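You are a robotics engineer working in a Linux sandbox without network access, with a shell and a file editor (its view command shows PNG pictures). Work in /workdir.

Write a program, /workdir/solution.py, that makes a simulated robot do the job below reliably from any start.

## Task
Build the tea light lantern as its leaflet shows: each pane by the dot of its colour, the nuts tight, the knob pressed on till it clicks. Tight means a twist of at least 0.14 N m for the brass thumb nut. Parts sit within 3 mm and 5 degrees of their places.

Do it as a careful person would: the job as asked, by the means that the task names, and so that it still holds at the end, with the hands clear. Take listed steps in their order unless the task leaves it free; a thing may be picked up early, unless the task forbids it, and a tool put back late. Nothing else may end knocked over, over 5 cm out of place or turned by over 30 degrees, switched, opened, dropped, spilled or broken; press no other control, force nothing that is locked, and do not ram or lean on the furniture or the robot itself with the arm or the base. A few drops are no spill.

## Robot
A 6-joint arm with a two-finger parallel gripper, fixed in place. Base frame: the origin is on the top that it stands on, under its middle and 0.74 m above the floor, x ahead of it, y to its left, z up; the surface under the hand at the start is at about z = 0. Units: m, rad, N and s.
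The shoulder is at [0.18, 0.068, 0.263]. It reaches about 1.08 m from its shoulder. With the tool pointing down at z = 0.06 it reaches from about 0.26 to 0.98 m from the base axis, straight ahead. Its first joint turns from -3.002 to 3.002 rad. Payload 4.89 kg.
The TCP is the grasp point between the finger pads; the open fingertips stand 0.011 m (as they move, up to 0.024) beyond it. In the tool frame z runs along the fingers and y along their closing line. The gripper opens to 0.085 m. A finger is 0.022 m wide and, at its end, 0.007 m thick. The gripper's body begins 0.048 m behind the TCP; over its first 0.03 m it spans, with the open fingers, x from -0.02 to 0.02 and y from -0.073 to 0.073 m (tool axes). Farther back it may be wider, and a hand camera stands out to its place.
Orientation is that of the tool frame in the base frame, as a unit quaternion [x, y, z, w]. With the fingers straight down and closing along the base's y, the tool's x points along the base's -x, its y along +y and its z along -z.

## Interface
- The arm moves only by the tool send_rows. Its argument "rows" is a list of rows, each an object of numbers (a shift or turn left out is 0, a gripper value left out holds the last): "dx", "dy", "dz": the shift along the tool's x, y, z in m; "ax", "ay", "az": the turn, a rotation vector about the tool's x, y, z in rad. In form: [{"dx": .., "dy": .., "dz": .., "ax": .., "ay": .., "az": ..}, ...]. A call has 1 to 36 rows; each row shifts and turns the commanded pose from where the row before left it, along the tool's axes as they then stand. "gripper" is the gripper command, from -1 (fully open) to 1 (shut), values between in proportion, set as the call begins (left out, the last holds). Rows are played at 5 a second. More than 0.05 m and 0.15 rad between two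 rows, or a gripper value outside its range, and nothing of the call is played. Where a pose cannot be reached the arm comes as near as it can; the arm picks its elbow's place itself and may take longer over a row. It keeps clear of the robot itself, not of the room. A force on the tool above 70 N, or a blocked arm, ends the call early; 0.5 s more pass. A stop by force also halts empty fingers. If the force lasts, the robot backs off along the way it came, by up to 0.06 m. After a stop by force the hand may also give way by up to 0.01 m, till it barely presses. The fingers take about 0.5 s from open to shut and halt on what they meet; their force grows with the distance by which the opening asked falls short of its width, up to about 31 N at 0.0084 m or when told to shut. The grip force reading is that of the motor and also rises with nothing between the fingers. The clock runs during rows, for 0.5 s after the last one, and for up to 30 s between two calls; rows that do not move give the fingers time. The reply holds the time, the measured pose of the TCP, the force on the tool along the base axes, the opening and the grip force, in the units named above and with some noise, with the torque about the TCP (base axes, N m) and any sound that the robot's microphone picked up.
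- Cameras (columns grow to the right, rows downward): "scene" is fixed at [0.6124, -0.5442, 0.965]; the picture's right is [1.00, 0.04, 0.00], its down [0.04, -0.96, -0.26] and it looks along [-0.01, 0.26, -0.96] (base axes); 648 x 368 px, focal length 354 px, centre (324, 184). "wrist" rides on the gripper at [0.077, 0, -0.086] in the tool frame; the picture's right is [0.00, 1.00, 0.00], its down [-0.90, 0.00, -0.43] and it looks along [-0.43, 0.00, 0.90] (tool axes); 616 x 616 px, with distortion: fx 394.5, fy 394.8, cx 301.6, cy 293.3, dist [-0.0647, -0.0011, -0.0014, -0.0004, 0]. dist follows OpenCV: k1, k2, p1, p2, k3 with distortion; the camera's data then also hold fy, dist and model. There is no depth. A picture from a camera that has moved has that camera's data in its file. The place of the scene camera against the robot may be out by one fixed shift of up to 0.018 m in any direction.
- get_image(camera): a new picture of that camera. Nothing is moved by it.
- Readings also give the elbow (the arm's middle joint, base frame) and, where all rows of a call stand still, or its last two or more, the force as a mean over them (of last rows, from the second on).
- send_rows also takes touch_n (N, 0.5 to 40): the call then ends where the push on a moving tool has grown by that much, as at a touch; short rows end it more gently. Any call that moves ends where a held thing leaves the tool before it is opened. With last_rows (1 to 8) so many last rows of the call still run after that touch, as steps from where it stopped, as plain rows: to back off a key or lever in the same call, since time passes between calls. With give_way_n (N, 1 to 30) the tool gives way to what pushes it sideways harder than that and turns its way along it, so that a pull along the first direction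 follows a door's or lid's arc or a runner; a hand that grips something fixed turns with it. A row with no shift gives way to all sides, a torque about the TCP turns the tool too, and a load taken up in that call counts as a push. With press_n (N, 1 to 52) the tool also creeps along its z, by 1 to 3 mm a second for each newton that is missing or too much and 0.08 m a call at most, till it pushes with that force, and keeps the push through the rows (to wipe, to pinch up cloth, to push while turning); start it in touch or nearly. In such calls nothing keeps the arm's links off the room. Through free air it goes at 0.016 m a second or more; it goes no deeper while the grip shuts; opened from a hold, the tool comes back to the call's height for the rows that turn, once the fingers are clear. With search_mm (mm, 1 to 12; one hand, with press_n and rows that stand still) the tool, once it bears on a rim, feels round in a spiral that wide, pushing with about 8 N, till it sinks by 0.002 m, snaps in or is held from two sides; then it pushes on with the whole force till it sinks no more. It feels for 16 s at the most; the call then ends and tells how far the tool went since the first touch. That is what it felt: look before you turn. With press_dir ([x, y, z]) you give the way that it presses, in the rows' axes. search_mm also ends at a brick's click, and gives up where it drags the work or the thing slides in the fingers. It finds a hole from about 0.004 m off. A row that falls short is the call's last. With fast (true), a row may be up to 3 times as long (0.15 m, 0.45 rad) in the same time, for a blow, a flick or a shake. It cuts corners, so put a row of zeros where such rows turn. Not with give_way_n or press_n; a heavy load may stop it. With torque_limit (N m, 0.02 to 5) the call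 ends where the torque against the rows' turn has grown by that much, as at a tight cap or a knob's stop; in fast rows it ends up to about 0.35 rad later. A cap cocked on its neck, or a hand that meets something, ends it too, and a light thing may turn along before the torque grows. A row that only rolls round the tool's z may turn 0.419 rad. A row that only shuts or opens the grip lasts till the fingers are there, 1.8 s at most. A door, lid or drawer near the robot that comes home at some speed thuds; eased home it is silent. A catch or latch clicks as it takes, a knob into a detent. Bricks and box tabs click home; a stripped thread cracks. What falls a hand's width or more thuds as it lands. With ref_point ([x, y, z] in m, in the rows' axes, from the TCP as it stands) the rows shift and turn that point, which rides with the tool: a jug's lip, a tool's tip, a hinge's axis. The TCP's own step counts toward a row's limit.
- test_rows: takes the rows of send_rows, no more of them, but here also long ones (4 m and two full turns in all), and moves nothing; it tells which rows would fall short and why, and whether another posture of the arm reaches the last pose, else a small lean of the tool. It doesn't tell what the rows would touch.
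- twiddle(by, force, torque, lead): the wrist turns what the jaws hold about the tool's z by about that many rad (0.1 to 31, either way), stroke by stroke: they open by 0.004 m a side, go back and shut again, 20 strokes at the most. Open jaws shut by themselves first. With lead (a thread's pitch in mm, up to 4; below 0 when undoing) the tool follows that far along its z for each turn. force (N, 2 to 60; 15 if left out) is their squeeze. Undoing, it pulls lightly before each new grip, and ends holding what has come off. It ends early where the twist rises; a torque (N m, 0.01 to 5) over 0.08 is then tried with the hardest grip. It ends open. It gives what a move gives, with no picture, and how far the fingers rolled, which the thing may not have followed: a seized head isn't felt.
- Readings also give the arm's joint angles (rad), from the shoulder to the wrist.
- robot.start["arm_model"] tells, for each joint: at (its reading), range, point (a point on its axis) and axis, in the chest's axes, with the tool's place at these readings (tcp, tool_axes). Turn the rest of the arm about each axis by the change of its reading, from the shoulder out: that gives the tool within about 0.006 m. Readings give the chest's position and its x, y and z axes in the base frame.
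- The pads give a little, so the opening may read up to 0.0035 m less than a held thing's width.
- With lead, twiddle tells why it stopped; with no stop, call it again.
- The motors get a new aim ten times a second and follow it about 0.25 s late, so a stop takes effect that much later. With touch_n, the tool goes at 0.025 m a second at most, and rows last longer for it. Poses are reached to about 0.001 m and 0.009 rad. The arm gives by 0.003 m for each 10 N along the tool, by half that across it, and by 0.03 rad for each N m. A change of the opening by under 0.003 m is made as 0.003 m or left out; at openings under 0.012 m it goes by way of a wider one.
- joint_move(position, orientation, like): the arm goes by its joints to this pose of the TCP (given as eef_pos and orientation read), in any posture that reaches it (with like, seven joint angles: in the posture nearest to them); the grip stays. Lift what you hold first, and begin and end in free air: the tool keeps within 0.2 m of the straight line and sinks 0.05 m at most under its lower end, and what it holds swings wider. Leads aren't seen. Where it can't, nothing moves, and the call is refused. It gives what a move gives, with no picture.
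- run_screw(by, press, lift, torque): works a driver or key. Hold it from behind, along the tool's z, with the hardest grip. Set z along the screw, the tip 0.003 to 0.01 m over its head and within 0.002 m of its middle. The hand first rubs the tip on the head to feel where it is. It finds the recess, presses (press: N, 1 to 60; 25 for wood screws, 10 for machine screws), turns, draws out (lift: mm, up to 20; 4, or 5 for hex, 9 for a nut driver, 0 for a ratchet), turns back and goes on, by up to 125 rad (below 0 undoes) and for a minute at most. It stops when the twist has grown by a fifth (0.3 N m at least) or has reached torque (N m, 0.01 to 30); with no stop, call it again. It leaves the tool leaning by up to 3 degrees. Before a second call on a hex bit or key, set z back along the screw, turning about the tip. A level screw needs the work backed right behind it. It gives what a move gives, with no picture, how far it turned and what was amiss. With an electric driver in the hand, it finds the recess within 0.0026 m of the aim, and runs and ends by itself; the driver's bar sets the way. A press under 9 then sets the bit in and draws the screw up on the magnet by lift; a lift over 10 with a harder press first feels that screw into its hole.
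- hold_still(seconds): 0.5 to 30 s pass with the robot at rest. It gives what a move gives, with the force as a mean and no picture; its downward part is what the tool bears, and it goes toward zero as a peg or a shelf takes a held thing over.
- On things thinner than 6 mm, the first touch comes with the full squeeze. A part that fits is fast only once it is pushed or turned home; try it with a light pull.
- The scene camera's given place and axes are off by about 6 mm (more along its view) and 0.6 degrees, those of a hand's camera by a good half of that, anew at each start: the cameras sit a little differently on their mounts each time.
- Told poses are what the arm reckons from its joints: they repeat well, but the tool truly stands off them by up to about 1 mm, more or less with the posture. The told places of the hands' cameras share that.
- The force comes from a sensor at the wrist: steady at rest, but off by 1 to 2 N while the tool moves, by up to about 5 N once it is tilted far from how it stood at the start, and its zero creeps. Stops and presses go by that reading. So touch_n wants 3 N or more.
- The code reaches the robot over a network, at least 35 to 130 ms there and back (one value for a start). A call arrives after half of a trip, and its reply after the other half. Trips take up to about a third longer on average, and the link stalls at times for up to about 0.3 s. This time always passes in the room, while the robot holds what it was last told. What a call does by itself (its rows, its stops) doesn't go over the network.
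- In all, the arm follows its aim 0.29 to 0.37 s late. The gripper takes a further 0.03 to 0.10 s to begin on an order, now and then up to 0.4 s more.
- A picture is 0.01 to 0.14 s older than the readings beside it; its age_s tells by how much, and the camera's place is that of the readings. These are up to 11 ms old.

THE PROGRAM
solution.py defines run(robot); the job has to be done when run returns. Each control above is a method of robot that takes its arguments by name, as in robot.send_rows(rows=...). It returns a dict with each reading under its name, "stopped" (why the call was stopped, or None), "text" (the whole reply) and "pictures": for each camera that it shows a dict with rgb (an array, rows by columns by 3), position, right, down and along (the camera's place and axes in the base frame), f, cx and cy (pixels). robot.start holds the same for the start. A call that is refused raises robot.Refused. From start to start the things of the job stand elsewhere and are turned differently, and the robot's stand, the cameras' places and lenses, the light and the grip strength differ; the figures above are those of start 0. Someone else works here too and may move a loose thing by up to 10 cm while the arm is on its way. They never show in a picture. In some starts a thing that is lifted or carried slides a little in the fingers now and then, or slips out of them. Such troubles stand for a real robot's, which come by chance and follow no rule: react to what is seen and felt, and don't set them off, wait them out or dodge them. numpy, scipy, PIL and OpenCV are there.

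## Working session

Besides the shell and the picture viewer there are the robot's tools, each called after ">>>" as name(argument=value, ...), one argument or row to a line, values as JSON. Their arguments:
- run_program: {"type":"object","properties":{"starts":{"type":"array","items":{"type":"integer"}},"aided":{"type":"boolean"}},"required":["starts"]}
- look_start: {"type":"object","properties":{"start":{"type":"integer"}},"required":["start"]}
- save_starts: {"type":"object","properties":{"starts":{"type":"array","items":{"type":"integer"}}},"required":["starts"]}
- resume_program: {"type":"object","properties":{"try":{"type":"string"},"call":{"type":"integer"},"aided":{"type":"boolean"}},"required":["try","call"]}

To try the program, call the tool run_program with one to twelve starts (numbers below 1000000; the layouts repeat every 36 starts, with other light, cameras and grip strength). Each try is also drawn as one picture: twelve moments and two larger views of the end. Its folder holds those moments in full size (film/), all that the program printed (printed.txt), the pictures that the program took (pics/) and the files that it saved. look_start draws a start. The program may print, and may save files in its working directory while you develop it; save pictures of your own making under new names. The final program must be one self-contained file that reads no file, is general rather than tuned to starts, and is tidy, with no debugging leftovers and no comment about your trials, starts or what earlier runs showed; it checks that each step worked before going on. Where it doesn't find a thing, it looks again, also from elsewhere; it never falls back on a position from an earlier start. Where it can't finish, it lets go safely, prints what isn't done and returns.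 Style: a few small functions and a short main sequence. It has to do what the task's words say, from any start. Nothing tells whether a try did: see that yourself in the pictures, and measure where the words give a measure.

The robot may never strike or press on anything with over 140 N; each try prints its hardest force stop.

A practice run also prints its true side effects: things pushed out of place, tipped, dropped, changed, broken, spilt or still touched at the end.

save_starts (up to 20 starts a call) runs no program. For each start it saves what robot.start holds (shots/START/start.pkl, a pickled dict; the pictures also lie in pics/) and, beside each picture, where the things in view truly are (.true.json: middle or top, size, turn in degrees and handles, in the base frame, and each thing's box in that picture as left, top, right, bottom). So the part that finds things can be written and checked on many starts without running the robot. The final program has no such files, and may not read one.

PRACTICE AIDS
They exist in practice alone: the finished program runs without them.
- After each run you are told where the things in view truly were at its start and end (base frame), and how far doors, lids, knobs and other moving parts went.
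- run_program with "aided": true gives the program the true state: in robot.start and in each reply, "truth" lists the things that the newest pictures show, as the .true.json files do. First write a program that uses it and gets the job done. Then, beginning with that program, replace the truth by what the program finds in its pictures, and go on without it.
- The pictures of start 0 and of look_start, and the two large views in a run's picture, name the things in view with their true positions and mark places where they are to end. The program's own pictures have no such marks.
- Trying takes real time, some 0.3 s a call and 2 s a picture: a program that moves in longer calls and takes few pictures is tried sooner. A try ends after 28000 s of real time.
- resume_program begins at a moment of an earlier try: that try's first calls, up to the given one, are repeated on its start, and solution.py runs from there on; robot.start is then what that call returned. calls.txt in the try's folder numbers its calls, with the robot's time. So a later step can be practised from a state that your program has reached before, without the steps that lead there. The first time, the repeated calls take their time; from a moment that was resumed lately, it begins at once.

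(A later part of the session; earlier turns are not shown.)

```bash
cd /workdir && cat src/c_arm* src/d_vision*
```

```text
# ---------------------------------------------------------------- arm

FIRST_AXIS, SHOULDER_Z, WRIST_SIDE, WRIST_LINK, WRIST_TO_TCP, STRETCH = 60, 263, 134, 100, 242, 812
ROLL_LIMIT = 3.0
FULL_GAP = 85
HOUSING = 55 * unit(np.array(list(itertools.product((-1, 0, 1), repeat=3))))


def wrist_axes(tool):
    """The first joint, the middle of the wrist and the directions of the two links that lead up to it."""
    wrist = tool[:3, 3] - WRIST_TO_TCP * tool[:3, 2]
    offset = wrist[:2] - (FIRST_AXIS, 0)
    first = bearing(offset) - np.arcsin(min(1, WRIST_SIDE / norm(offset)))
    side = heading(first + PI / 2)
    return first, wrist, side, unit(np.cross(tool[:3, 2], side))


def posture(tool):
    """The first joint, the last joint and the reach to spare at a tool pose."""
    first, wrist, side, link = wrist_axes(tool)
    roll = np.arctan2(np.cross(link, -tool[:3, 0]) @ tool[:3, 2], link @ -tool[:3, 0])
    return first, roll, STRETCH - norm(wrist - (FIRST_AXIS, 0, SHOULDER_Z) - WRIST_SIDE * side - WRIST_LINK * link)


def hand_points(tool, gap):
    """Points of the fingers, the hand and the housings of the wrist at a tool pose."""
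    _, wrist, side, link = wrist_axes(tool)
    housings = wrist - np.array([(0, 0), (50, 0), (WRIST_LINK, 0), (WRIST_LINK, 65), (WRIST_LINK, 130)]) @ (link, side)
    return np.vstack([apply(tool, np.vstack([*fingers(min(FULL_GAP, round(gap))), HAND_BODY])), *(housings[:, None] + HOUSING)])


def reachable(tool):
    _, roll, spare = posture(tool)
    return abs(roll) < ROLL_LIMIT and spare > 0


def between(start, end, step, turn_step):
    """Poses along a straight line, rolling the way round that the last joint allows."""
    lean = swing(start[:3, 2], end[:3, 2])
    roll = yaw_of(inv(pose(turn=lean) @ start) @ end)
    (first0, roll0, _), (first1, roll1, _) = posture(start), posture(end)
    roll += 2 * PI * round((roll1 - roll0 - wrap(first1 - first0) - roll) / (2 * PI))
    shift = end[:3, 3] - start[:3, 3]
    count = int(max(1, np.ceil(norm(shift) / step), np.ceil(np.hypot(norm(lean), roll) / turn_step)))
    poses = []
    for part in np.arange(1, count + 1) / count:
        poses.append(pose(turn=lean * part) @ start @ flat(yaw=roll * part))
        poses[-1][:3, 3] = start[:3, 3] + shift * part
    return poses


class Arm:
    """Moves the tool and keeps the latest readings."""

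    def __init__(self, robot):
        self.robot = robot
        self.sounds, self.asked = "", FULL_GAP
        self.act(robot.start)

    def read(self, reply):
        self.reply = reply
        self.pose = pose(np.array(reply["eef_pos"]) * 1000, Rotation.from_quat(reply["orientation"]).as_rotvec())
        self.gap = reply["finger_gap"] * 1000
        self.sounds += "".join(line for line in reply["text"].splitlines() if line.startswith("heard"))
        return reply

    def act(self, reply):
        """Takes over from a call that has left the tool where it saw fit."""
        self.read(reply)
        self.aim = self.pose
        return reply

    def rows(self, goals, step, turn_step):
        rows, last = [], self.aim
        for goal in goals:
            for target in between(last, goal, step, turn_step):
                change = inv(last) @ target
                values = np.r_[change[:3, 3] / 1000, turn_of(change)]
                rows.append(dict(zip(("dx", "dy", "dz", "ax", "ay", "az"), values.tolist())))
                last = target
        return rows

    def can_pass(self, *goals):
        return "would fall short" not in self.robot.test_rows(rows=self.rows(goals, 150, 0.7)[:36])["text"]

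    def move(self, *goals, step=40, turn_step=0.14, **options):
        """Goes through the goals in straight lines; tells whether it got to the last one."""
        rows = self.rows(goals, step, turn_step)
        for first in range(0, len(rows), 36):
            reply = self.read(self.robot.send_rows(rows=rows[first:first + 36], **options))
            if reply["stopped"] or "out of reach" in reply["text"]:
                self.aim = self.pose
                return False
        self.aim = goals[-1]
        return True

    def settle(self):
        """Takes out what the tool stands off its aim by more than the drive's own grain."""
        goal = self.aim
        for _ in range(3):
            shift = self.pose[:3, 3] - goal[:3, 3]
            turn = turn_of(self.pose @ inv(goal))
            shift, turn = shift * (abs(shift) > 0.65), turn * (abs(turn) > 0.006)
            if not shift.any() and not turn.any():
                break
            self.aim = pose(turn=turn) @ goal
            self.aim[:3, 3] = goal[:3, 3] + shift
            if not self.move(goal):
                break

    def grip(self, gap):
        """Sets the opening and waits till the fingers are there or press on something."""
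        self.asked = float(np.clip(gap, 0, FULL_GAP))
        self.read(self.robot.send_rows(rows=[{"dz": 0.0}], gripper=1 - 2 * self.asked / FULL_GAP))
        if abs(self.gap - self.asked) > 2 and self.reply["grasp_force"] < 10:
            self.read(self.robot.hold_still(seconds=1.0))

    def empty(self):
        """Whether nothing keeps the fingers from the opening asked."""
        return self.gap < self.asked + (0.25 if self.reply["grasp_force"] > 0.8 else 1.2)


# ---------------------------------------------------------------- pictures

def camera_pose(picture):
    told = np.eye(4)
    told[:3, :3] = Rotation.from_matrix(np.c_[picture["right"], picture["down"], picture["along"]]).as_matrix()
    told[:3, 3] = np.array(picture["position"]) * 1000
    return told


class View:
    """One picture of the wrist camera, taken from a tool pose with the camera at its seat on the hand."""

    def __init__(self, picture, tool, seat, gap, wood):
        self.tool, self.pose = tool, tool @ seat
        self.focus = np.array([picture["f"], picture.get("fy", picture["f"])])
        self.middle = np.array([picture["cx"], picture["cy"]])
        self.lens = picture.get("dist", np.zeros(5))
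        self.image = cv2.GaussianBlur(picture["rgb"].astype(np.float32), (0, 0), 0.7)
        logs = np.log(self.image + 8)
        self.tones = np.dstack([logs.mean(2), -np.diff(logs)]) - wood.astype(np.float32)
        self.masks = {}
        along_x, along_y = (cv2.Sobel(logs, cv2.CV_32F, *order) / 8 for order in ((1, 0), (0, 1)))
        xx, yy, xy = (along_x ** 2).sum(2), (along_y ** 2).sum(2), (along_x * along_y).sum(2)
        self.grain = np.dstack([xx - yy, 2 * xy]) / (xx + yy + 0.002)[..., None]
        self.open = np.ones(self.image.shape[:2], np.uint8)
        for piece in fingers(round(gap) + 2):
            cv2.fillConvexPoly(self.open, cv2.convexHull(self.project(piece, inv(seat)).astype(np.int32)), 0)
        self.open = cv2.erode(self.open, np.ones((7, 7)), borderValue=0)
        self.rgb = picture["rgb"]  # dev

    def mask(self, colour):
        if colour not in self.masks:
            (hue_from, hue_to), (pale, strong), (dark, bright) = COLOURS[colour]
            light, red, yellow = cv2.split(self.tones)
            strength, hue = cv2.cartToPolar(red, yellow, angleInDegrees=True)
            self.masks[colour] = np.uint8(((hue - hue_from) % 360 <= hue_to - hue_from) & (pale <= strength)
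                                          & (strength < strong) & (dark < light) & (light < bright))
        return self.masks[colour]

    def table_only(self):
        """A light copy that keeps no more than where the bare table shows."""
        light = copy.copy(self)
        light.masks, light.image, light.tones, light.grain = {"table": self.mask("table")}, None, None, None
        return light

    def project(self, points, to_camera=None):
        local = apply(inv(self.pose) if to_camera is None else to_camera, points)
        x, y = (np.clip(local[..., k] / np.maximum(local[..., 2], 1), -1.5, 1.5) for k in (0, 1))
        k1, k2, p1, p2, k3 = self.lens
        square = x * x + y * y
        gain = 1 + square * (k1 + square * (k2 + square * k3))
        return np.stack([x * gain + 2 * p1 * x * y + p2 * (square + 2 * x * x),
                         y * gain + 2 * p2 * x * y + p1 * (square + 2 * y * y)], -1) * self.focus + self.middle

    def shows(self, pixels):
        return sample(self.open, pixels, cv2.INTER_NEAREST) > 0

    def edges(self, shape, place, others=(), most=600):
        """The edges of a shape that nothing hides, in the shape's own frame; of those that crowd, the nearest."""
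        eye = (inv(place) @ self.pose)[:3, 3]
        points, directions = shape.outline(eye)
        distances = norm(points - eye, axis=1)
        order = np.argsort(distances)
        cells = self.project(apply(place, points[order])) // (2 * self.focus[0] / distances.mean())
        kept = np.sort(order[np.unique(cells @ (1, 10000), return_index=True)[1]])
        points, directions = (array[kept[::len(kept) // most + 1]] for array in (points, directions))
        rays = points[:, None] + unit(eye - points)[:, None] * (np.arange(1, 42) ** 1.3)[:, None]
        free = self.shows(self.project(apply(place, points))) & (shape.distance(rays).min(1) > -0.15)
        rays = apply(place, rays)
        for other in others:
            near = free & (norm(rays[..., :2] - other.pose[:2, 3], axis=2).min(1) < other.shape.radius + 30)
            if near.any():
                free[near] = other.distance(rays[near]).min(1) > 0.8
        return points[free], directions[free]

    def normals(self, points, directions):
        pixels = self.project(points)
        return pixels, unit(self.project(points + 0.1 * directions) - pixels)[:, ::-1] * (1, -1)

    def agreement(self, pixels, normals):
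        """How well the picture's edges run across the normals at these pixels, from -1 to 1."""
        grain = sample(self.grain, pixels)
        return grain[..., 0] * (normals[:, 0] ** 2 - normals[:, 1] ** 2) + grain[..., 1] * 2 * normals.prod(1)

    def snap(self, pixels, normals, reach):
        """Moves each pixel along its normal onto the clearest edge; tells also which found one."""
        steps = np.arange(-reach - 1, reach + 1.1, 0.5)
        lines = pixels[:, None] + normals[:, None] * steps[:, None]
        beside = normals[:, None, ::-1] * (1, -1)
        profile = sum(sample(self.image, lines + k * beside, cv2.INTER_CUBIC) for k in (-1, 0, 1)) / 3
        slope, steps = norm(profile[:, 2:] - profile[:, :-2], axis=2), steps[1:-1]
        peaks = (slope[:, 1:-1] >= slope[:, 2:]) & (slope[:, 1:-1] >= slope[:, :-2]) & (slope[:, 1:-1] > 3)
        best = np.argmax(peaks * (slope ** 0.5 * np.exp(-0.5 * (steps / reach) ** 2))[:, 1:-1], axis=1) + 1
        left, top, right = (slope[np.arange(len(best)), best + k] for k in (-1, 0, 1))
        offset = steps[best] + 0.25 * (left - right) / np.minimum(left - 2 * top + right, -1e-6)
        return pixels + normals * offset[:, None], peaks.any(1)


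def sample(image, pixels, method=cv2.INTER_LINEAR):
    shape = pixels.shape[:-1]
    if not pixels.size:
        return np.zeros(shape + image.shape[2:])
    values = cv2.remap(image, pixels.reshape(-1, shape[-1], 2).astype(np.float32), None, method)
    return values.reshape(shape + image.shape[2:])


def match(views, shape, place, reach, turns=(0.0,), others=(), axes=None):
    """The pose at which a shape's edges fit best, and how well they do.

    The shape is slid along the x and y of the axes and turned about their z; by default they lie level.
    """
    axes = flat(*place[:3, 3]) if axes is None else axes
    steps = np.linspace(-reach, reach, 2 * min(16, int(reach * 1.6)) + 1)
    shifts = np.array(list(itertools.product(steps, steps)))
    best, best_score = place, -1.0
    for turn in turns:
        trial = axes @ flat(yaw=turn) @ inv(axes) @ place
        total, count = np.zeros(len(shifts)), 30
        for view in views:
            points, directions = view.edges(shape, trial, others, 150)
            points = apply(trial, points)
            pixels, normals = view.normals(points, directions @ trial[:3, :3].T)
            drift = np.array([view.project(points + axis) - pixels for axis in axes[:3, :2].T])
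            total += view.agreement(pixels + np.tensordot(shifts, drift, 1), normals).sum(1)
            count += len(points)
        if total.max() / count > best_score:
            best, best_score = pose(axes[:3, :2] @ shifts[total.argmax()]) @ trial, total.max() / count
    return best, best_score


def fit_edges(views, shape, to_camera, changes, spread, others, reaches):
    """The small changes that lay a shape's edges onto the pictures' edges.

    to_camera(changes, view) is the shape's pose in that camera; spread tells how large each change may be.
    """
    for reach in reaches:
        pairs = []
        for view in views:
            place = view.pose @ to_camera(changes, view)
            points, directions = view.edges(shape, place, others)
            pixels, normals = view.normals(apply(place, points), directions @ place[:3, :3].T)
            pixels, found = view.snap(pixels, normals, reach)
            pairs.append((view, points[found], pixels[found], normals[found]))

        def misses(values):
            across = np.concatenate([((view.project(points, to_camera(values, view)) - pixels) * normals).sum(1)
                                     for view, points, pixels, normals in pairs])
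            scale = max(0.4, reach / 5)
            return np.r_[np.sign(across) * np.sqrt(np.log1p((across / scale) ** 2)), values / spread]

        changes = least_squares(misses, changes, x_scale=spread, max_nfev=12).x
    return changes


def refine(views, shape, place, spread, others=(), axes=None, reaches=(3, 2, 1.5)):
    """Fits a pose to a fraction of a pixel; spread bounds the shifts along the axes and the turns about them."""
    axes = place if axes is None else axes
    free = np.nonzero(spread)[0]

    def moved(changes):
        values = np.zeros(6)
        values[free] = changes
        return axes @ pose(values[:3], values[3:]) @ inv(axes) @ place

    return moved(fit_edges(views, shape, lambda changes, view: inv(view.pose) @ moved(changes),
                           np.zeros(len(free)), np.array(spread)[free], others, reaches))


class Imprint:
    """The edges of a thing just where one picture shows them, to be looked for in later pictures."""

    def __init__(self, view, shape, place):
        points, directions = view.edges(shape, place)
        to_camera = inv(view.pose) @ place
        pixels, normals = view.normals(apply(place, points), directions @ place[:3, :3].T)
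        snapped, found = view.snap(pixels, normals, 2.5)
        found &= view.agreement(snapped, normals) > 0.25
        shifts = (snapped - pixels) / view.focus * apply(to_camera, points)[:, 2:]
        self.points, self.directions = (points + shifts @ to_camera[:2, :3])[found], directions[found]

    def outline(self, eye):
        return self.points, self.directions

    def distance(self, points):
        return np.ones(points.shape[:-1])


def follow(view, imprint, hold):
    """Where a held thing is now, after any slide or swivel between the pads, and how well it fits there.

    Of the changes that explain the picture, a small one and one straight down are preferred.
    """
    place, closing = view.tool @ hold, view.tool[:3, 1]
    pads = flat(*apply(view.tool, (0, 0, 15)), bearing(closing) + PI / 2) @ pose(turn=(PI / 2, 0, 0))
    points, directions = view.edges(imprint, place, most=120)
    slides = np.array(list(itertools.product(np.arange(-10, 10.1, 0.5), np.arange(-18, 6.1, 0.75))))
    shifts, unlikely = slides @ pads[:3, :2].T, abs(slides) @ (0.025, 0.004)
    best, best_score = place, -1.0
    for turn in np.arange(-12, 12.1, 0.75) * DEG:
        trial = pads @ flat(yaw=turn) @ inv(pads) @ place
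        _, normals = view.normals(apply(trial, points), directions @ trial[:3, :3].T)
        scores = view.agreement(view.project(apply(trial, points) + shifts[:, None]), normals).mean(1)
        scores -= unlikely + 0.5 * abs(turn)
        if scores.max() > best_score:
            best, best_score = pose(shifts[scores.argmax()]) @ trial, scores.max()
    place = refine([view], imprint, best, (0.04, 0.3, 0.1, 0.003, 0.003, 0.004), axes=pads)
    return inv(view.tool) @ place, best_score


def calibrate(views, base):
    """Fits the base and the camera's seat on the hand to pictures from all round the base."""
    def to_camera(changes, view):
        return inv(view.pose @ pose(changes[:3], changes[3:6])) @ base @ pose(changes[6:9], changes[9:])

    def misses(changes):
        return np.r_[np.ravel([view.project(plate, to_camera(changes, view)) - pixels
                               for view, pixels in zip(views, seen)]), changes / spread]

    spread = np.array([5, 5, 5, 0.02, 0.02, 0.02, 10, 10, 0.3, 0.001, 0.001, 0.1])
    plate = np.c_[CORNERS, np.full(4, PLATE_TOP)]
    seen = [view.project(apply(match([view], BASE, base, 32, np.arange(-6, 7, 1.5) * DEG)[0], plate)) for view in views]
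    rough = least_squares(misses, np.zeros(12), x_scale=spread, loss="cauchy", f_scale=4).x
    changes = fit_edges(views, BASE, to_camera, rough, spread, (), (8, 5, 3, 2, 1.5))
    return pose(changes[:3], changes[3:6]), base @ pose(changes[6:9], changes[9:])


# ---------------------------------------------------------------- finding things

# Hue in degrees, saturation and brightness of each material, all taken against the table's wood.
COLOURS = {"table": ((-180, 180), (0, 0.075), (-1.2, 0.7)),
           "slate": ((-140, -100), (0.25, 0.55), (-2.0, -0.2)),
           "wax": ((-150, -105), (0.13, 0.3), (-0.1, 2)),
           "cork": ((36, 62), (0.14, 0.32), (-0.8, 0.3)),
           "walnut": ((-60, 36), (0.11, 0.42), (-3, -0.25)),
           "copper": ((15, 45), (0.33, 1.0), (-3, 2)),
           "brass": ((66, 115), (0.25, 3), (-3, 2)),
           "red": ((-35, 36), (0.38, 3), (-3, 2)),
           "yellow": ((68, 98), (0.25, 3), (-3, 2)),
           "green": ((98, 205), (0.22, 3), (-3, 0)),
           "blue": ((-116, -55), (0.22, 3), (-3, 0)),
           "deep blue": ((-140, -110), (0.6, 3), (-3, 0))}
DOT_TONES = {"red": (0.75, -0.2), "yellow": (0.06, 0.75), "green": (-0.65, 0.25), "blue": (-0.57, -0.8)}
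WOOD = np.array([4.85, 0.12, 0.27])
MAP_SPAN, MAP_CELL = 1300, 10.0


def colour_share(views, colour, points):
    """At each point, the share of the pictures showing it that have this colour there, and their number."""
    hits = count = np.zeros(points.shape[:-1], np.float32)
    for view in views:
        pixels = view.project(points)
        shown = view.shows(pixels)
        hits, count = hits + sample(view.mask(colour), pixels) * shown, count + shown
    return hits / np.maximum(count, 1), count


def open_table(views, things):
    """A map of the table as far as it shows bare or bears known things, with the gaps that small things leave."""
    steps = np.arange(-MAP_SPAN, MAP_SPAN, MAP_CELL)
    grid = np.dstack([*np.meshgrid(steps, steps), np.zeros((len(steps),) * 2)])
    bare = colour_share(views, "table", grid)[0] > 0.3
    for thing in things:
        bare |= norm(grid[..., :2] - thing.pose[:2, 3], axis=2) < thing.shape.radius
    for operation, size in ((cv2.MORPH_OPEN, 3), (cv2.MORPH_CLOSE, 15)):
        bare = cv2.morphologyEx(np.uint8(bare), operation, cv2.getStructuringElement(cv2.MORPH_ELLIPSE, (size, size)))
    return bare


def spots(views, shape, centre, span, level):
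    """Yields the likeliest places for a shape, going by its colour alone."""
    steps = np.arange(-span - shape.radius, span + shape.radius, 2.5)
    grid = np.dstack([*np.meshgrid(centre[0] + steps, centre[1] + steps), np.full((len(steps),) * 2, level)])
    heights = {max(shape.height * 0.9, shape.height - 9), shape.height * 0.45}
    filled = np.prod([colour_share(views, shape.colour, grid + UP * z)[0] for z in heights], axis=0)
    size = shape.radius / 2.5 * (0.3 if shape in (*PANES, LYING_POST) else 0.5)
    peaks = cv2.GaussianBlur(filled, (0, 0), size) - cv2.GaussianBlur(filled, (0, 0), size * 2)
    while peaks.max() > 0.025:
        peak = grid[np.unravel_index(peaks.argmax(), peaks.shape)]
        near = norm(grid - peak, axis=2) < shape.radius * 1.3
        spot = np.average(grid[near], 0, np.maximum(peaks[near] - 0.5 * peaks.max(), 0))
        peaks[norm(grid - spot, axis=2) < shape.radius * 1.5] = 0
        yield spot


def facing(views, point, most=3):
    """The pictures that show a point best."""
    showing = [view for view in views if view.shows(view.project(point + np.c_[oblong(8, 8), np.zeros(4)])).all()]
    return sorted(showing, key=lambda view: norm(view.pose[:3, 3] - point))[:most]


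def search(views, shape, place, reach, others=()):
    """The best fit of a shape near a place, however it is turned, and how well it fits."""
    turns = np.arange(0, PI / 2 if shape is POST else shape.period, 3.5 / shape.radius) if shape.period else (0,)
    place, _ = match(views, shape, place, reach, turns, others)
    return locate(views, shape, place, others)


def locate(views, shape, place, others=(), reach=5):
    """The exact pose of a shape that stands about at a place, and how well it fits there. A pane leans in its slot."""
    turns = np.arange(-3, 4) / shape.radius if shape.period else (0,)
    trials = [place]
    if shape in PANES:
        slot = flat(*apply(place, 7 * UP), yaw_of(place)) @ pose(turn=(0, -np.arcsin(place[2, 0]), 0))
        trials = [slot @ pose(turn=(lean * DEG, 0, 0)) @ flat(z=-7) for lean in (-6, -3, 0, 3, 6)]
    place, _ = max((match(views, shape, trial, reach, turns, others) for trial in trials), key=lambda fit: fit[1])
    place = refine(views, shape, place, (3, 3, 0, 0.03 * (shape in PANES), 0, 0.1 * bool(shape.period)), others)
    if shape is POST:
        place = max((place @ flat(yaw=k * PI / 2) for k in range(4)), key=lambda turn: grooves_show(views, turn))
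    return match(views, shape, place, 0, others=others)


def locate_aslant(views, shape, place, others):
    """The pose of a shape that may have fallen with one side propped up, and how well it fits there."""
    trials = [place]
    for turn in np.vstack([circle(degrees * DEG, count=6 + degrees // 4) for degrees in (7, 15, 24, 34, 45)]):
        trial = place @ pose(UP * shape.height / 2, (*turn, 0)) @ flat(z=-shape.height / 2)
        lowest = apply(trial, shape.edges[:, :3])[:, 2].min()
        trials += [raised(trial, level - lowest) for level in {max(0, place[2, 3] - depth) for depth in (0, 7, 14, 21)}]
    turns = np.arange(-2, 3) * 5 * DEG if shape.period else (0,)
    fits = [match(views, shape, trial, 0.6 * shape.radius, turns, others) for trial in trials]
    places = [refine(views, shape, place, (3, 3, 4, 0.1, 0.1, 0.05 * bool(shape.period)), others, reaches=(8, 6, 4, 3, 2))
              for place, _ in sorted(fits, key=lambda fit: -fit[1])[:3]]
    return max((match(views, shape, place, 0, others=others) for place in places), key=lambda fit: fit[1])


def grooves_show(views, place):
    """How much the two places on a post's top where its grooves should be differ from the wood beside them."""
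    notch, wood = oblong(0.8, 0.8, -7.3), np.vstack([oblong(0.8, 0.8, -7, y) for y in (-5.3, 5.3)])
    return sum(norm(tone([view], side, notch, POST.height) - tone([view], side, wood, POST.height))
               for view in views for side in (place, place @ flat(yaw=PI / 2)))


def has_colour(views, shape, place):
    """Whether the pictures show a shape's colour at a pose; for a pane, more of it than of any other pane's."""
    shares = {colour: colour_share(views, colour, apply(place, shape.inside))[0].mean()
              for colour in (PANE_COLOURS if shape in PANES else [shape.colour])}
    return shares[shape.colour] == max(shares.values()) > (0.15 if shape in PANES else 0.4)


def tone(views, place, outline, z):
    """The typical colour along a level outline."""
    points = apply(place, np.c_[outline, np.full(len(outline), z)])
    return np.median(np.vstack([sample(view.tones, view.project(points)) for view in views]), axis=0)


def nearest_turn(place, before, period):
    """A pose turned by whole periods to be most like an earlier one."""
    return place @ flat(yaw=-round(yaw_of(inv(before) @ place) / period) * period)
```

```bash
cd /workdir && cat src/e_bench*
```

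```text
# ---------------------------------------------------------------- the bench

# The loose parts: how many there are of each and how high they stand before the work begins.
KIT = {FRAME: (1, 12), COWL: (1, 0), POST: (4, 0), **{pane: (1, 6) for pane in PANES},
       HOLDER: (1, 0), COASTER: (1, 0), TEA_LIGHT: (1, 0), NUT: (4, 0), KNOB: (1, 0)}
CLEAR_FIT, GOOD_FIT, FAIR_FIT, POOR_FIT = 0.7, 0.42, 0.33, 0.24
LYING_BONUS = 1.15  # a part on its side shows fainter edges
HEADROOM, TALLEST = 28, 290


class Bench:
    """The arm, its camera and what they know of the things on the table."""

    def __init__(self, robot):
        self.robot, self.arm = robot, Arm(robot)
        self.told_seat = inv(self.arm.pose) @ camera_pose(robot.start["pictures"]["wrist"])
        self.seat, self.wood = self.told_seat, WOOD
        self.lantern = Thing(Lantern(), flat(z=-1000))
        self.loose, self.racks, self.dots = [], {}, {}
        self.overview, self.bumps, self.inspected, self.faults = [], [], [], []
        self.held = self.hold = self.imprint = self.map = None
        self.origin = flat()

    def things(self, but=None):
        return [thing for thing in [self.lantern, *self.loose, *self.racks.values()] if thing is not but]

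    def lacking(self, part):
        """How many of a part are neither built in nor known on the table."""
        return KIT[part][0] - sum(thing.shape.part is part for thing in self.loose + self.lantern.shape.parts)

    def put(self, thing, place):
        """Notes where a loose thing is; a pane that stands in the rack tells where that is."""
        thing.pose = place
        if thing not in self.loose:
            self.loose.append(thing)
        if thing.shape in PANES and abs(place[2, 3] - KIT[thing.shape][1]) < 3:
            self.racks[thing.shape] = Thing(RACK, flat(*place[:2, 3], 0, yaw_of(place)))

    def forget(self, thing):
        """Gives up a loose thing's place; it may turn up anywhere now."""
        self.loose.remove(thing)
        self.inspected = []

    def look(self):
        reply = self.robot.get_image(camera="wrist")
        picture = reply["pictures"]["wrist"]
        view = View(picture, camera_pose(picture) @ inv(self.told_seat), self.seat, self.arm.gap, self.wood)
        if self.held:
            self.held.pose = view.tool @ self.hold
        snap(self, view, reply)  # dev
        return view

    def move(self, *goals, **options):
        """Moves the tool and tells whether it arrived; notices when a held thing is lost on the way."""
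        arrived = self.arm.move(*goals, **options)
        if not arrived: note("    stop", self.arm.pose[:3, 3], "gap", self.arm.gap, self.arm.reply["stopped"], self.arm.sounds[-30:])  # dev
        if self.held and (self.arm.empty() or "left the tool" in (self.arm.reply["stopped"] or "")):
            lost, self.held = self.held, None
            self.forget(lost)
            note("SLIP", lost.shape.name, "at", (self.arm.pose @ self.hold - self.origin)[:3, 3], self.arm.asked, self.arm.gap, self.arm.reply["grasp_force"])  # dev
            raise Trouble(f"the {lost.shape.name} slipped out of the fingers")
        return arrived

    def safe_height(self, way):
        """How high the tool has to be for the hand and its load to clear everything along a way."""
        load = apply(self.hold, self.held.shape.edges[:, :3]) if self.held else np.zeros((0, 3))
        poses = [way[0]] + [tool for start, end in zip(way, way[1:]) for tool in between(start, end, 2000, 0.3)]
        depths = [tool[2, 3] - np.vstack([hand_points(tool, 0), hand_points(tool, FULL_GAP), apply(tool, load)])[:, 2].min()
                  for tool in poses]
        return self.lantern.shape.top() + HEADROOM + max(depths)

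    def route(self, goal):
        """Waypoints to a pose over the top of everything, or None where the arm cannot go there."""
        start = self.arm.aim
        if not reachable(goal):
            return None
        if norm(goal[:2, 3] - start[:2, 3]) < 15 and norm(turn_of(inv(goal) @ start)) < 0.15:
            return [goal] if self.arm.can_pass(goal) else None
        turn = wrap(bearing(goal[:2, 3]) - bearing(start[:2, 3]))
        middle = bearing(start[:2, 3]) + turn / 2
        for detour in ([], [pointing(heading(middle) * 520 + UP * max(start[2, 3], goal[2, 3]), middle)],
                       [flat(yaw=turn / 3) @ start], [flat(yaw=-turn / 3) @ goal],
                       [flat(yaw=turn / 3) @ start, pointing(heading(middle) * 560, middle)]):
            height = self.safe_height([start, *detour, goal])
            way = [raised(tool, max(0, height - tool[2, 3])) for tool in (start, *detour, goal)] + [goal]
            if self.arm.can_pass(*way):
                return way
        return None

    def travel(self, goal):
        """Goes to a pose over the top of everything; tells whether the arm could."""
        way = self.route(goal)
        arrived = way is not None and self.move(*way)
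        if way and self.arm.reply["stopped"]:
            raise Trouble("the hand met something on its way")
        return arrived

    def over_table(self, points):
        """Whether all the points lie over the open table, where nothing tall stands."""
        return self.map is None or sample(self.map, (points[:, :2] + MAP_SPAN) / MAP_CELL, cv2.INTER_NEAREST).all()

    def look_at(self, point, distance, yaw, leans=(-15, 0, -30, 15, 30)):
        """A picture with a point a little above its middle, from the first lean that is safe and within reach."""
        for farther, lean in itertools.product((1, 1.3, 1.7) if distance < 350 else (1,), leans):
            tool = pointing((0, 0, 0), yaw, lean * DEG)
            tool[:3, 3] = point - apply(tool @ self.seat, np.array((0, -0.12, 1)) * distance * farther)
            tool = raised(tool, max(0, self.safe_height([tool]) - tool[2, 3]))
            hand = hand_points(tool, FULL_GAP)
            if self.over_table(hand[hand[:, 2] < TALLEST]) and self.travel(tool):
                return self.look()
        note("    no view of", point, distance, yaw)  # dev
        return None

    def find_base(self, guess):
        """Looks for the base, beginning at a bearing and going on to both sides."""
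        for turn in (0, 25, -25, 55, -55, 90, -90, 125, -125):
            yaw = guess + turn * DEG
            if not self.travel(pointing(heading(yaw) * 480 + UP * 380, yaw)):
                continue
            view = self.look()
            for spot in itertools.islice(spots([view], BASE, heading(yaw) * 650, 500, 0), 2):
                place, score = search([view], self.lantern.shape, flat(*spot), 25)
                if FAIR_FIT < score < 0.55 and (closer := self.look_at(spot, 380, bearing(spot))):
                    place, score = search([closer], self.lantern.shape, place, 25)
                note("base", place[:2, 3], score)  # dev
                if score > (GOOD_FIT if self.dots else 0.55):
                    return place
        raise Trouble("the base was not found")

    def study_base(self):
        """Looks at the base from all round: that gives the camera's seat, the wood's tone and the dots."""
        top = apply(self.lantern.pose, UP * PLATE_TOP)
        ways = [(0, -15), (-75, 10), (-160, -15), (60, 10), (130, -15)]
        views = [self.look_at(top, 285, bearing(top) + yaw * DEG, (lean, 0, -25)) for yaw, lean in ways]
        views = [view for view in views if view]
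        if len(views) < 3:
            raise Trouble("the base could not be seen from all round")
        correction, place = calibrate(views, self.lantern.pose)
        for view in views:
            view.pose = view.tool @ self.seat @ correction
        note("seat", correction[:3, 3], turn_of(correction) * 1000, place[:3, 3], yaw_of(place) / DEG, [match([view], BASE, place, 0)[1] for view in views])  # dev
        if min(match([view], BASE, place, 0)[1] for view in views) < 0.5:
            raise Trouble("the base could not be measured")
        self.seat, self.lantern.pose = self.seat @ correction, flat(*place[:3, 3], yaw_of(place))
        change = tone(views, place, np.vstack([circle(radius) for radius in (115, 135, 155)]), 0)
        for view in views:
            view.tones -= change
        self.wood, self.overview = self.wood + change, [view.table_only() for view in views]
        tones = np.array([tone(views, place, circle(3, DOT * x, DOT * y, 8), PLATE_TOP)[1:] for x, y in SIDES])
        order = min(itertools.permutations(DOT_TONES), key=lambda names: norm(tones - [DOT_TONES[n] for n in names]))
        self.dots = {colour: side for side, colour in enumerate(order)}

    def locate_lantern(self, view):
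        """Measures where the lantern stands now; looks for it where it has been moved."""
        before = self.lantern.pose
        place, score = locate([view], self.lantern.shape, before, self.loose, 5)
        note("  lantern", (inv(before) @ place)[:3, 3], yaw_of(inv(before) @ place) / DEG, score)  # dev
        if score > POOR_FIT:
            self.lantern.pose = place
            return
        show(view, self.lantern.shape, place)  # dev
        self.lantern.pose = nearest_turn(self.find_base(bearing(before[:2, 3])), before, BASE.period)
        raise Trouble("the lantern had been moved")

    def survey(self, shift=0):
        """Pictures of the whole work area."""
        yaw, distance = bearing(self.lantern.pose[:2, 3]), norm(self.lantern.pose[:2, 3])
        stations = [(distance + 130, -150, 10), (distance / 2 + 170, -150, -10), (290, -130, -25),
                    (290, 130, -25), (distance / 2 + 170, 150, -10), (distance + 130, 150, 10)]
        views = [self.look_at(heading(yaw) * (ahead - shift) + heading(yaw + PI / 2) * (aside - shift), 450, yaw,
                              (lean, lean - 15, lean + 15)) for ahead, aside, lean in stations]
        views = [view for view in views if view]
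        self.overview[5:11] = [view.table_only() for view in views]
        return views

    def look_round(self, point, distance, turns):
        """Pictures of a place from several sides, as far round as the arm gets."""
        views = []
        for turn, lean in turns:
            tries = (self.look_at(point, distance, bearing(point) + turn * share, (lean, -10, -25, 20, 35))
                     for share in (1, 0.6, 0.3))
            views += itertools.islice(filter(None, tries), 1)
        self.overview[11:] = self.overview[11:][-5:] + [view.table_only() for view in views]
        return views

    def levels(self):
        """The heights at which a dropped thing may come to rest."""
        return [0, PLATE_TOP] + [part.pose[2, 3] + part.shape.height
                                 for part in self.lantern.shape.parts if part.shape in (COASTER, HOLDER, FRAME)]

    def has_footing(self, point):
        """Whether a thing could stand at a point: low over the table, or on the lantern."""
        return self.over_table(point[None]) if point[2] <= PLATE_TOP else self.lantern.distance(point - 4 * UP) < 9

    def is_new(self, point):
        """Whether a point belongs to no known thing."""
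        return (all(thing.distance(point) > 0 for thing in self.things())
                and all(thing.distance([*point[:2], thing.middle()[2]]) > 3 for thing in self.loose))

    def candidates(self, views, shapes, levels, centre, span):
        """The new things of these shapes that the pictures may show, each with its fit; the best comes first."""
        found = []
        for shape, level in {(shape, level) for shape in shapes for level in (KIT[shape.part][1], *levels)}:
            leads = (spot for spot in spots(views, shape, centre, span, level)
                     if self.has_footing(spot) and self.is_new(spot + UP * shape.height / 2))
            for spot in itertools.islice(leads, self.lacking(shape.part) + 2):
                if nearest := facing(views, spot + UP * shape.height / 2):
                    place, score = search(nearest, shape, flat(*spot), max(10, shape.radius / 2), self.things())
                    if score > POOR_FIT and has_colour(nearest, shape, place):
                        found.append((score * (LYING_BONUS if 0 < shape.tilt < 180 else 1), Thing(shape, place)))
        found.sort(key=lambda pair: -pair[0])
        note("candidates", *["%s t%d %s %.2f;" % (t.shape.name, t.shape.tilt, t.pose[:3, 3].round(), s) for s, t in found[:24]])  # dev
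        return found

    def accept(self, candidates):
        for score, thing in candidates:
            if score > GOOD_FIT and self.lacking(thing.shape.part) and self.is_new(thing.middle()):
                note("accept", thing.shape.name, thing.shape.tilt, thing.pose[:3, 3], yaw_of(thing.pose) / DEG, score)  # dev
                self.put(thing, thing.pose)

    def missing(self):
        """The parts that are neither built in nor known on the table, in every way that they may lie."""
        return [shape for shape in [*KIT, *FALLEN] if self.lacking(shape.part)]

    def inspect(self, point, before, far_views=()):
        """Looks closely at a place for a missing part. A post that lies there has its foot towards where it was before."""
        self.inspected.append(point)
        views = self.look_round(point, 220, [(-1.6, 10), (0, -10), (1.2, 10)])
        views += facing(far_views, point, 2) if len(views) < 2 else []
        candidates = self.candidates(views, self.missing(), (6, 12, *self.levels()), point, 60)
        for score, thing in {thing.shape: (score, thing) for score, thing in reversed(candidates)}.values():
            if score < CLEAR_FIT and thing.shape.part not in (NUT, KNOB):
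                place, score = locate_aslant(views, thing.shape, thing.pose, self.things())
                note("  aslant", thing.shape.name, place[:3, 3], tilt_of(place) / DEG, score)  # dev
                candidates.append((score - 0.04, Thing(thing.shape, place)))
        for _, thing in candidates:
            if thing.shape is LYING_POST:
                thing.pose = nearest_turn(thing.pose, flat(yaw=bearing(thing.pose[:2, 3] - before[:2])), PI)
        self.accept(sorted(candidates, key=lambda pair: -pair[0]))

    def seek(self, views):
        """Follows up what may be a missing part in pictures from afar."""
        self.map = open_table(self.overview, self.things())
        for _, thing in self.candidates(views, self.missing(), self.levels(), self.lantern.pose[:3, 3], 520)[:12]:
            point = thing.middle()
            if self.lacking(thing.shape.part) and self.is_new(point) and all(
                    norm((point - seen)[:2]) > 25 for seen in self.inspected):
                self.inspect(point, self.origin[:3, 3], views)

    def take_stock(self):
        """Finds the parts as they have been laid out."""
        views = self.survey()
        for shape in KIT:
            self.accept(self.candidates(views, [shape], (), self.lantern.pose[:3, 3], 540))
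        self.seek(views)

    def recognise(self, views, thing, reach):
        """Measures a loose thing anew; forgets it where the pictures do not show it at its place."""
        place, score = locate(views, thing.shape, thing.pose, self.things(but=thing), reach)
        note("  see", thing.shape.name, (inv(thing.pose) @ place)[:3, 3], turn_of(inv(thing.pose) @ place) / DEG, score, colour_share(views, thing.shape.colour, apply(place, thing.shape.inside))[0].mean())  # dev
        show(views[0], thing.shape, place)  # dev
        if score > (FAIR_FIT if has_colour(views, thing.shape, place) else GOOD_FIT + 0.03):
            self.put(thing, place)
            return True
        self.forget(thing)
        return False

    def review(self, point):
        """Looks at a place from two sides, and brings up to date what is known of the things round it."""
        point = np.array([*point[:2], 20])
        views = self.look_round(point, 340, [(-0.6, -10), (0.6, -10)])
        for thing in list(self.loose):
            if norm(thing.middle() - point) < 150 and len(facing(views, thing.middle())) == 2:
                self.recognise(views, thing, 8)
        self.seek(views)

    def find(self, part, seat):
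        """A loose one of a part: one that has dropped onto its seat, else the nearest, and one that stands if any does."""
        stray = Thing(part, self.lantern.pose @ seat)
        if self.lacking(part):
            views = self.look_round(stray.middle(), 260, [(-0.6, 0), (0.6, 0)])
            self.loose.append(stray)
            if self.recognise(views, stray, 4):
                return stray
        for shift in (0, 80, -80, None):
            known = [thing for thing in self.loose if thing.shape.part is part]
            if known:
                return min(known, key=lambda thing: (thing.shape.tilt, norm(thing.middle() - stray.middle())))
            if shift is not None:
                self.seek(self.survey(shift))
        raise Trouble(f"no {part.name} was found")
```

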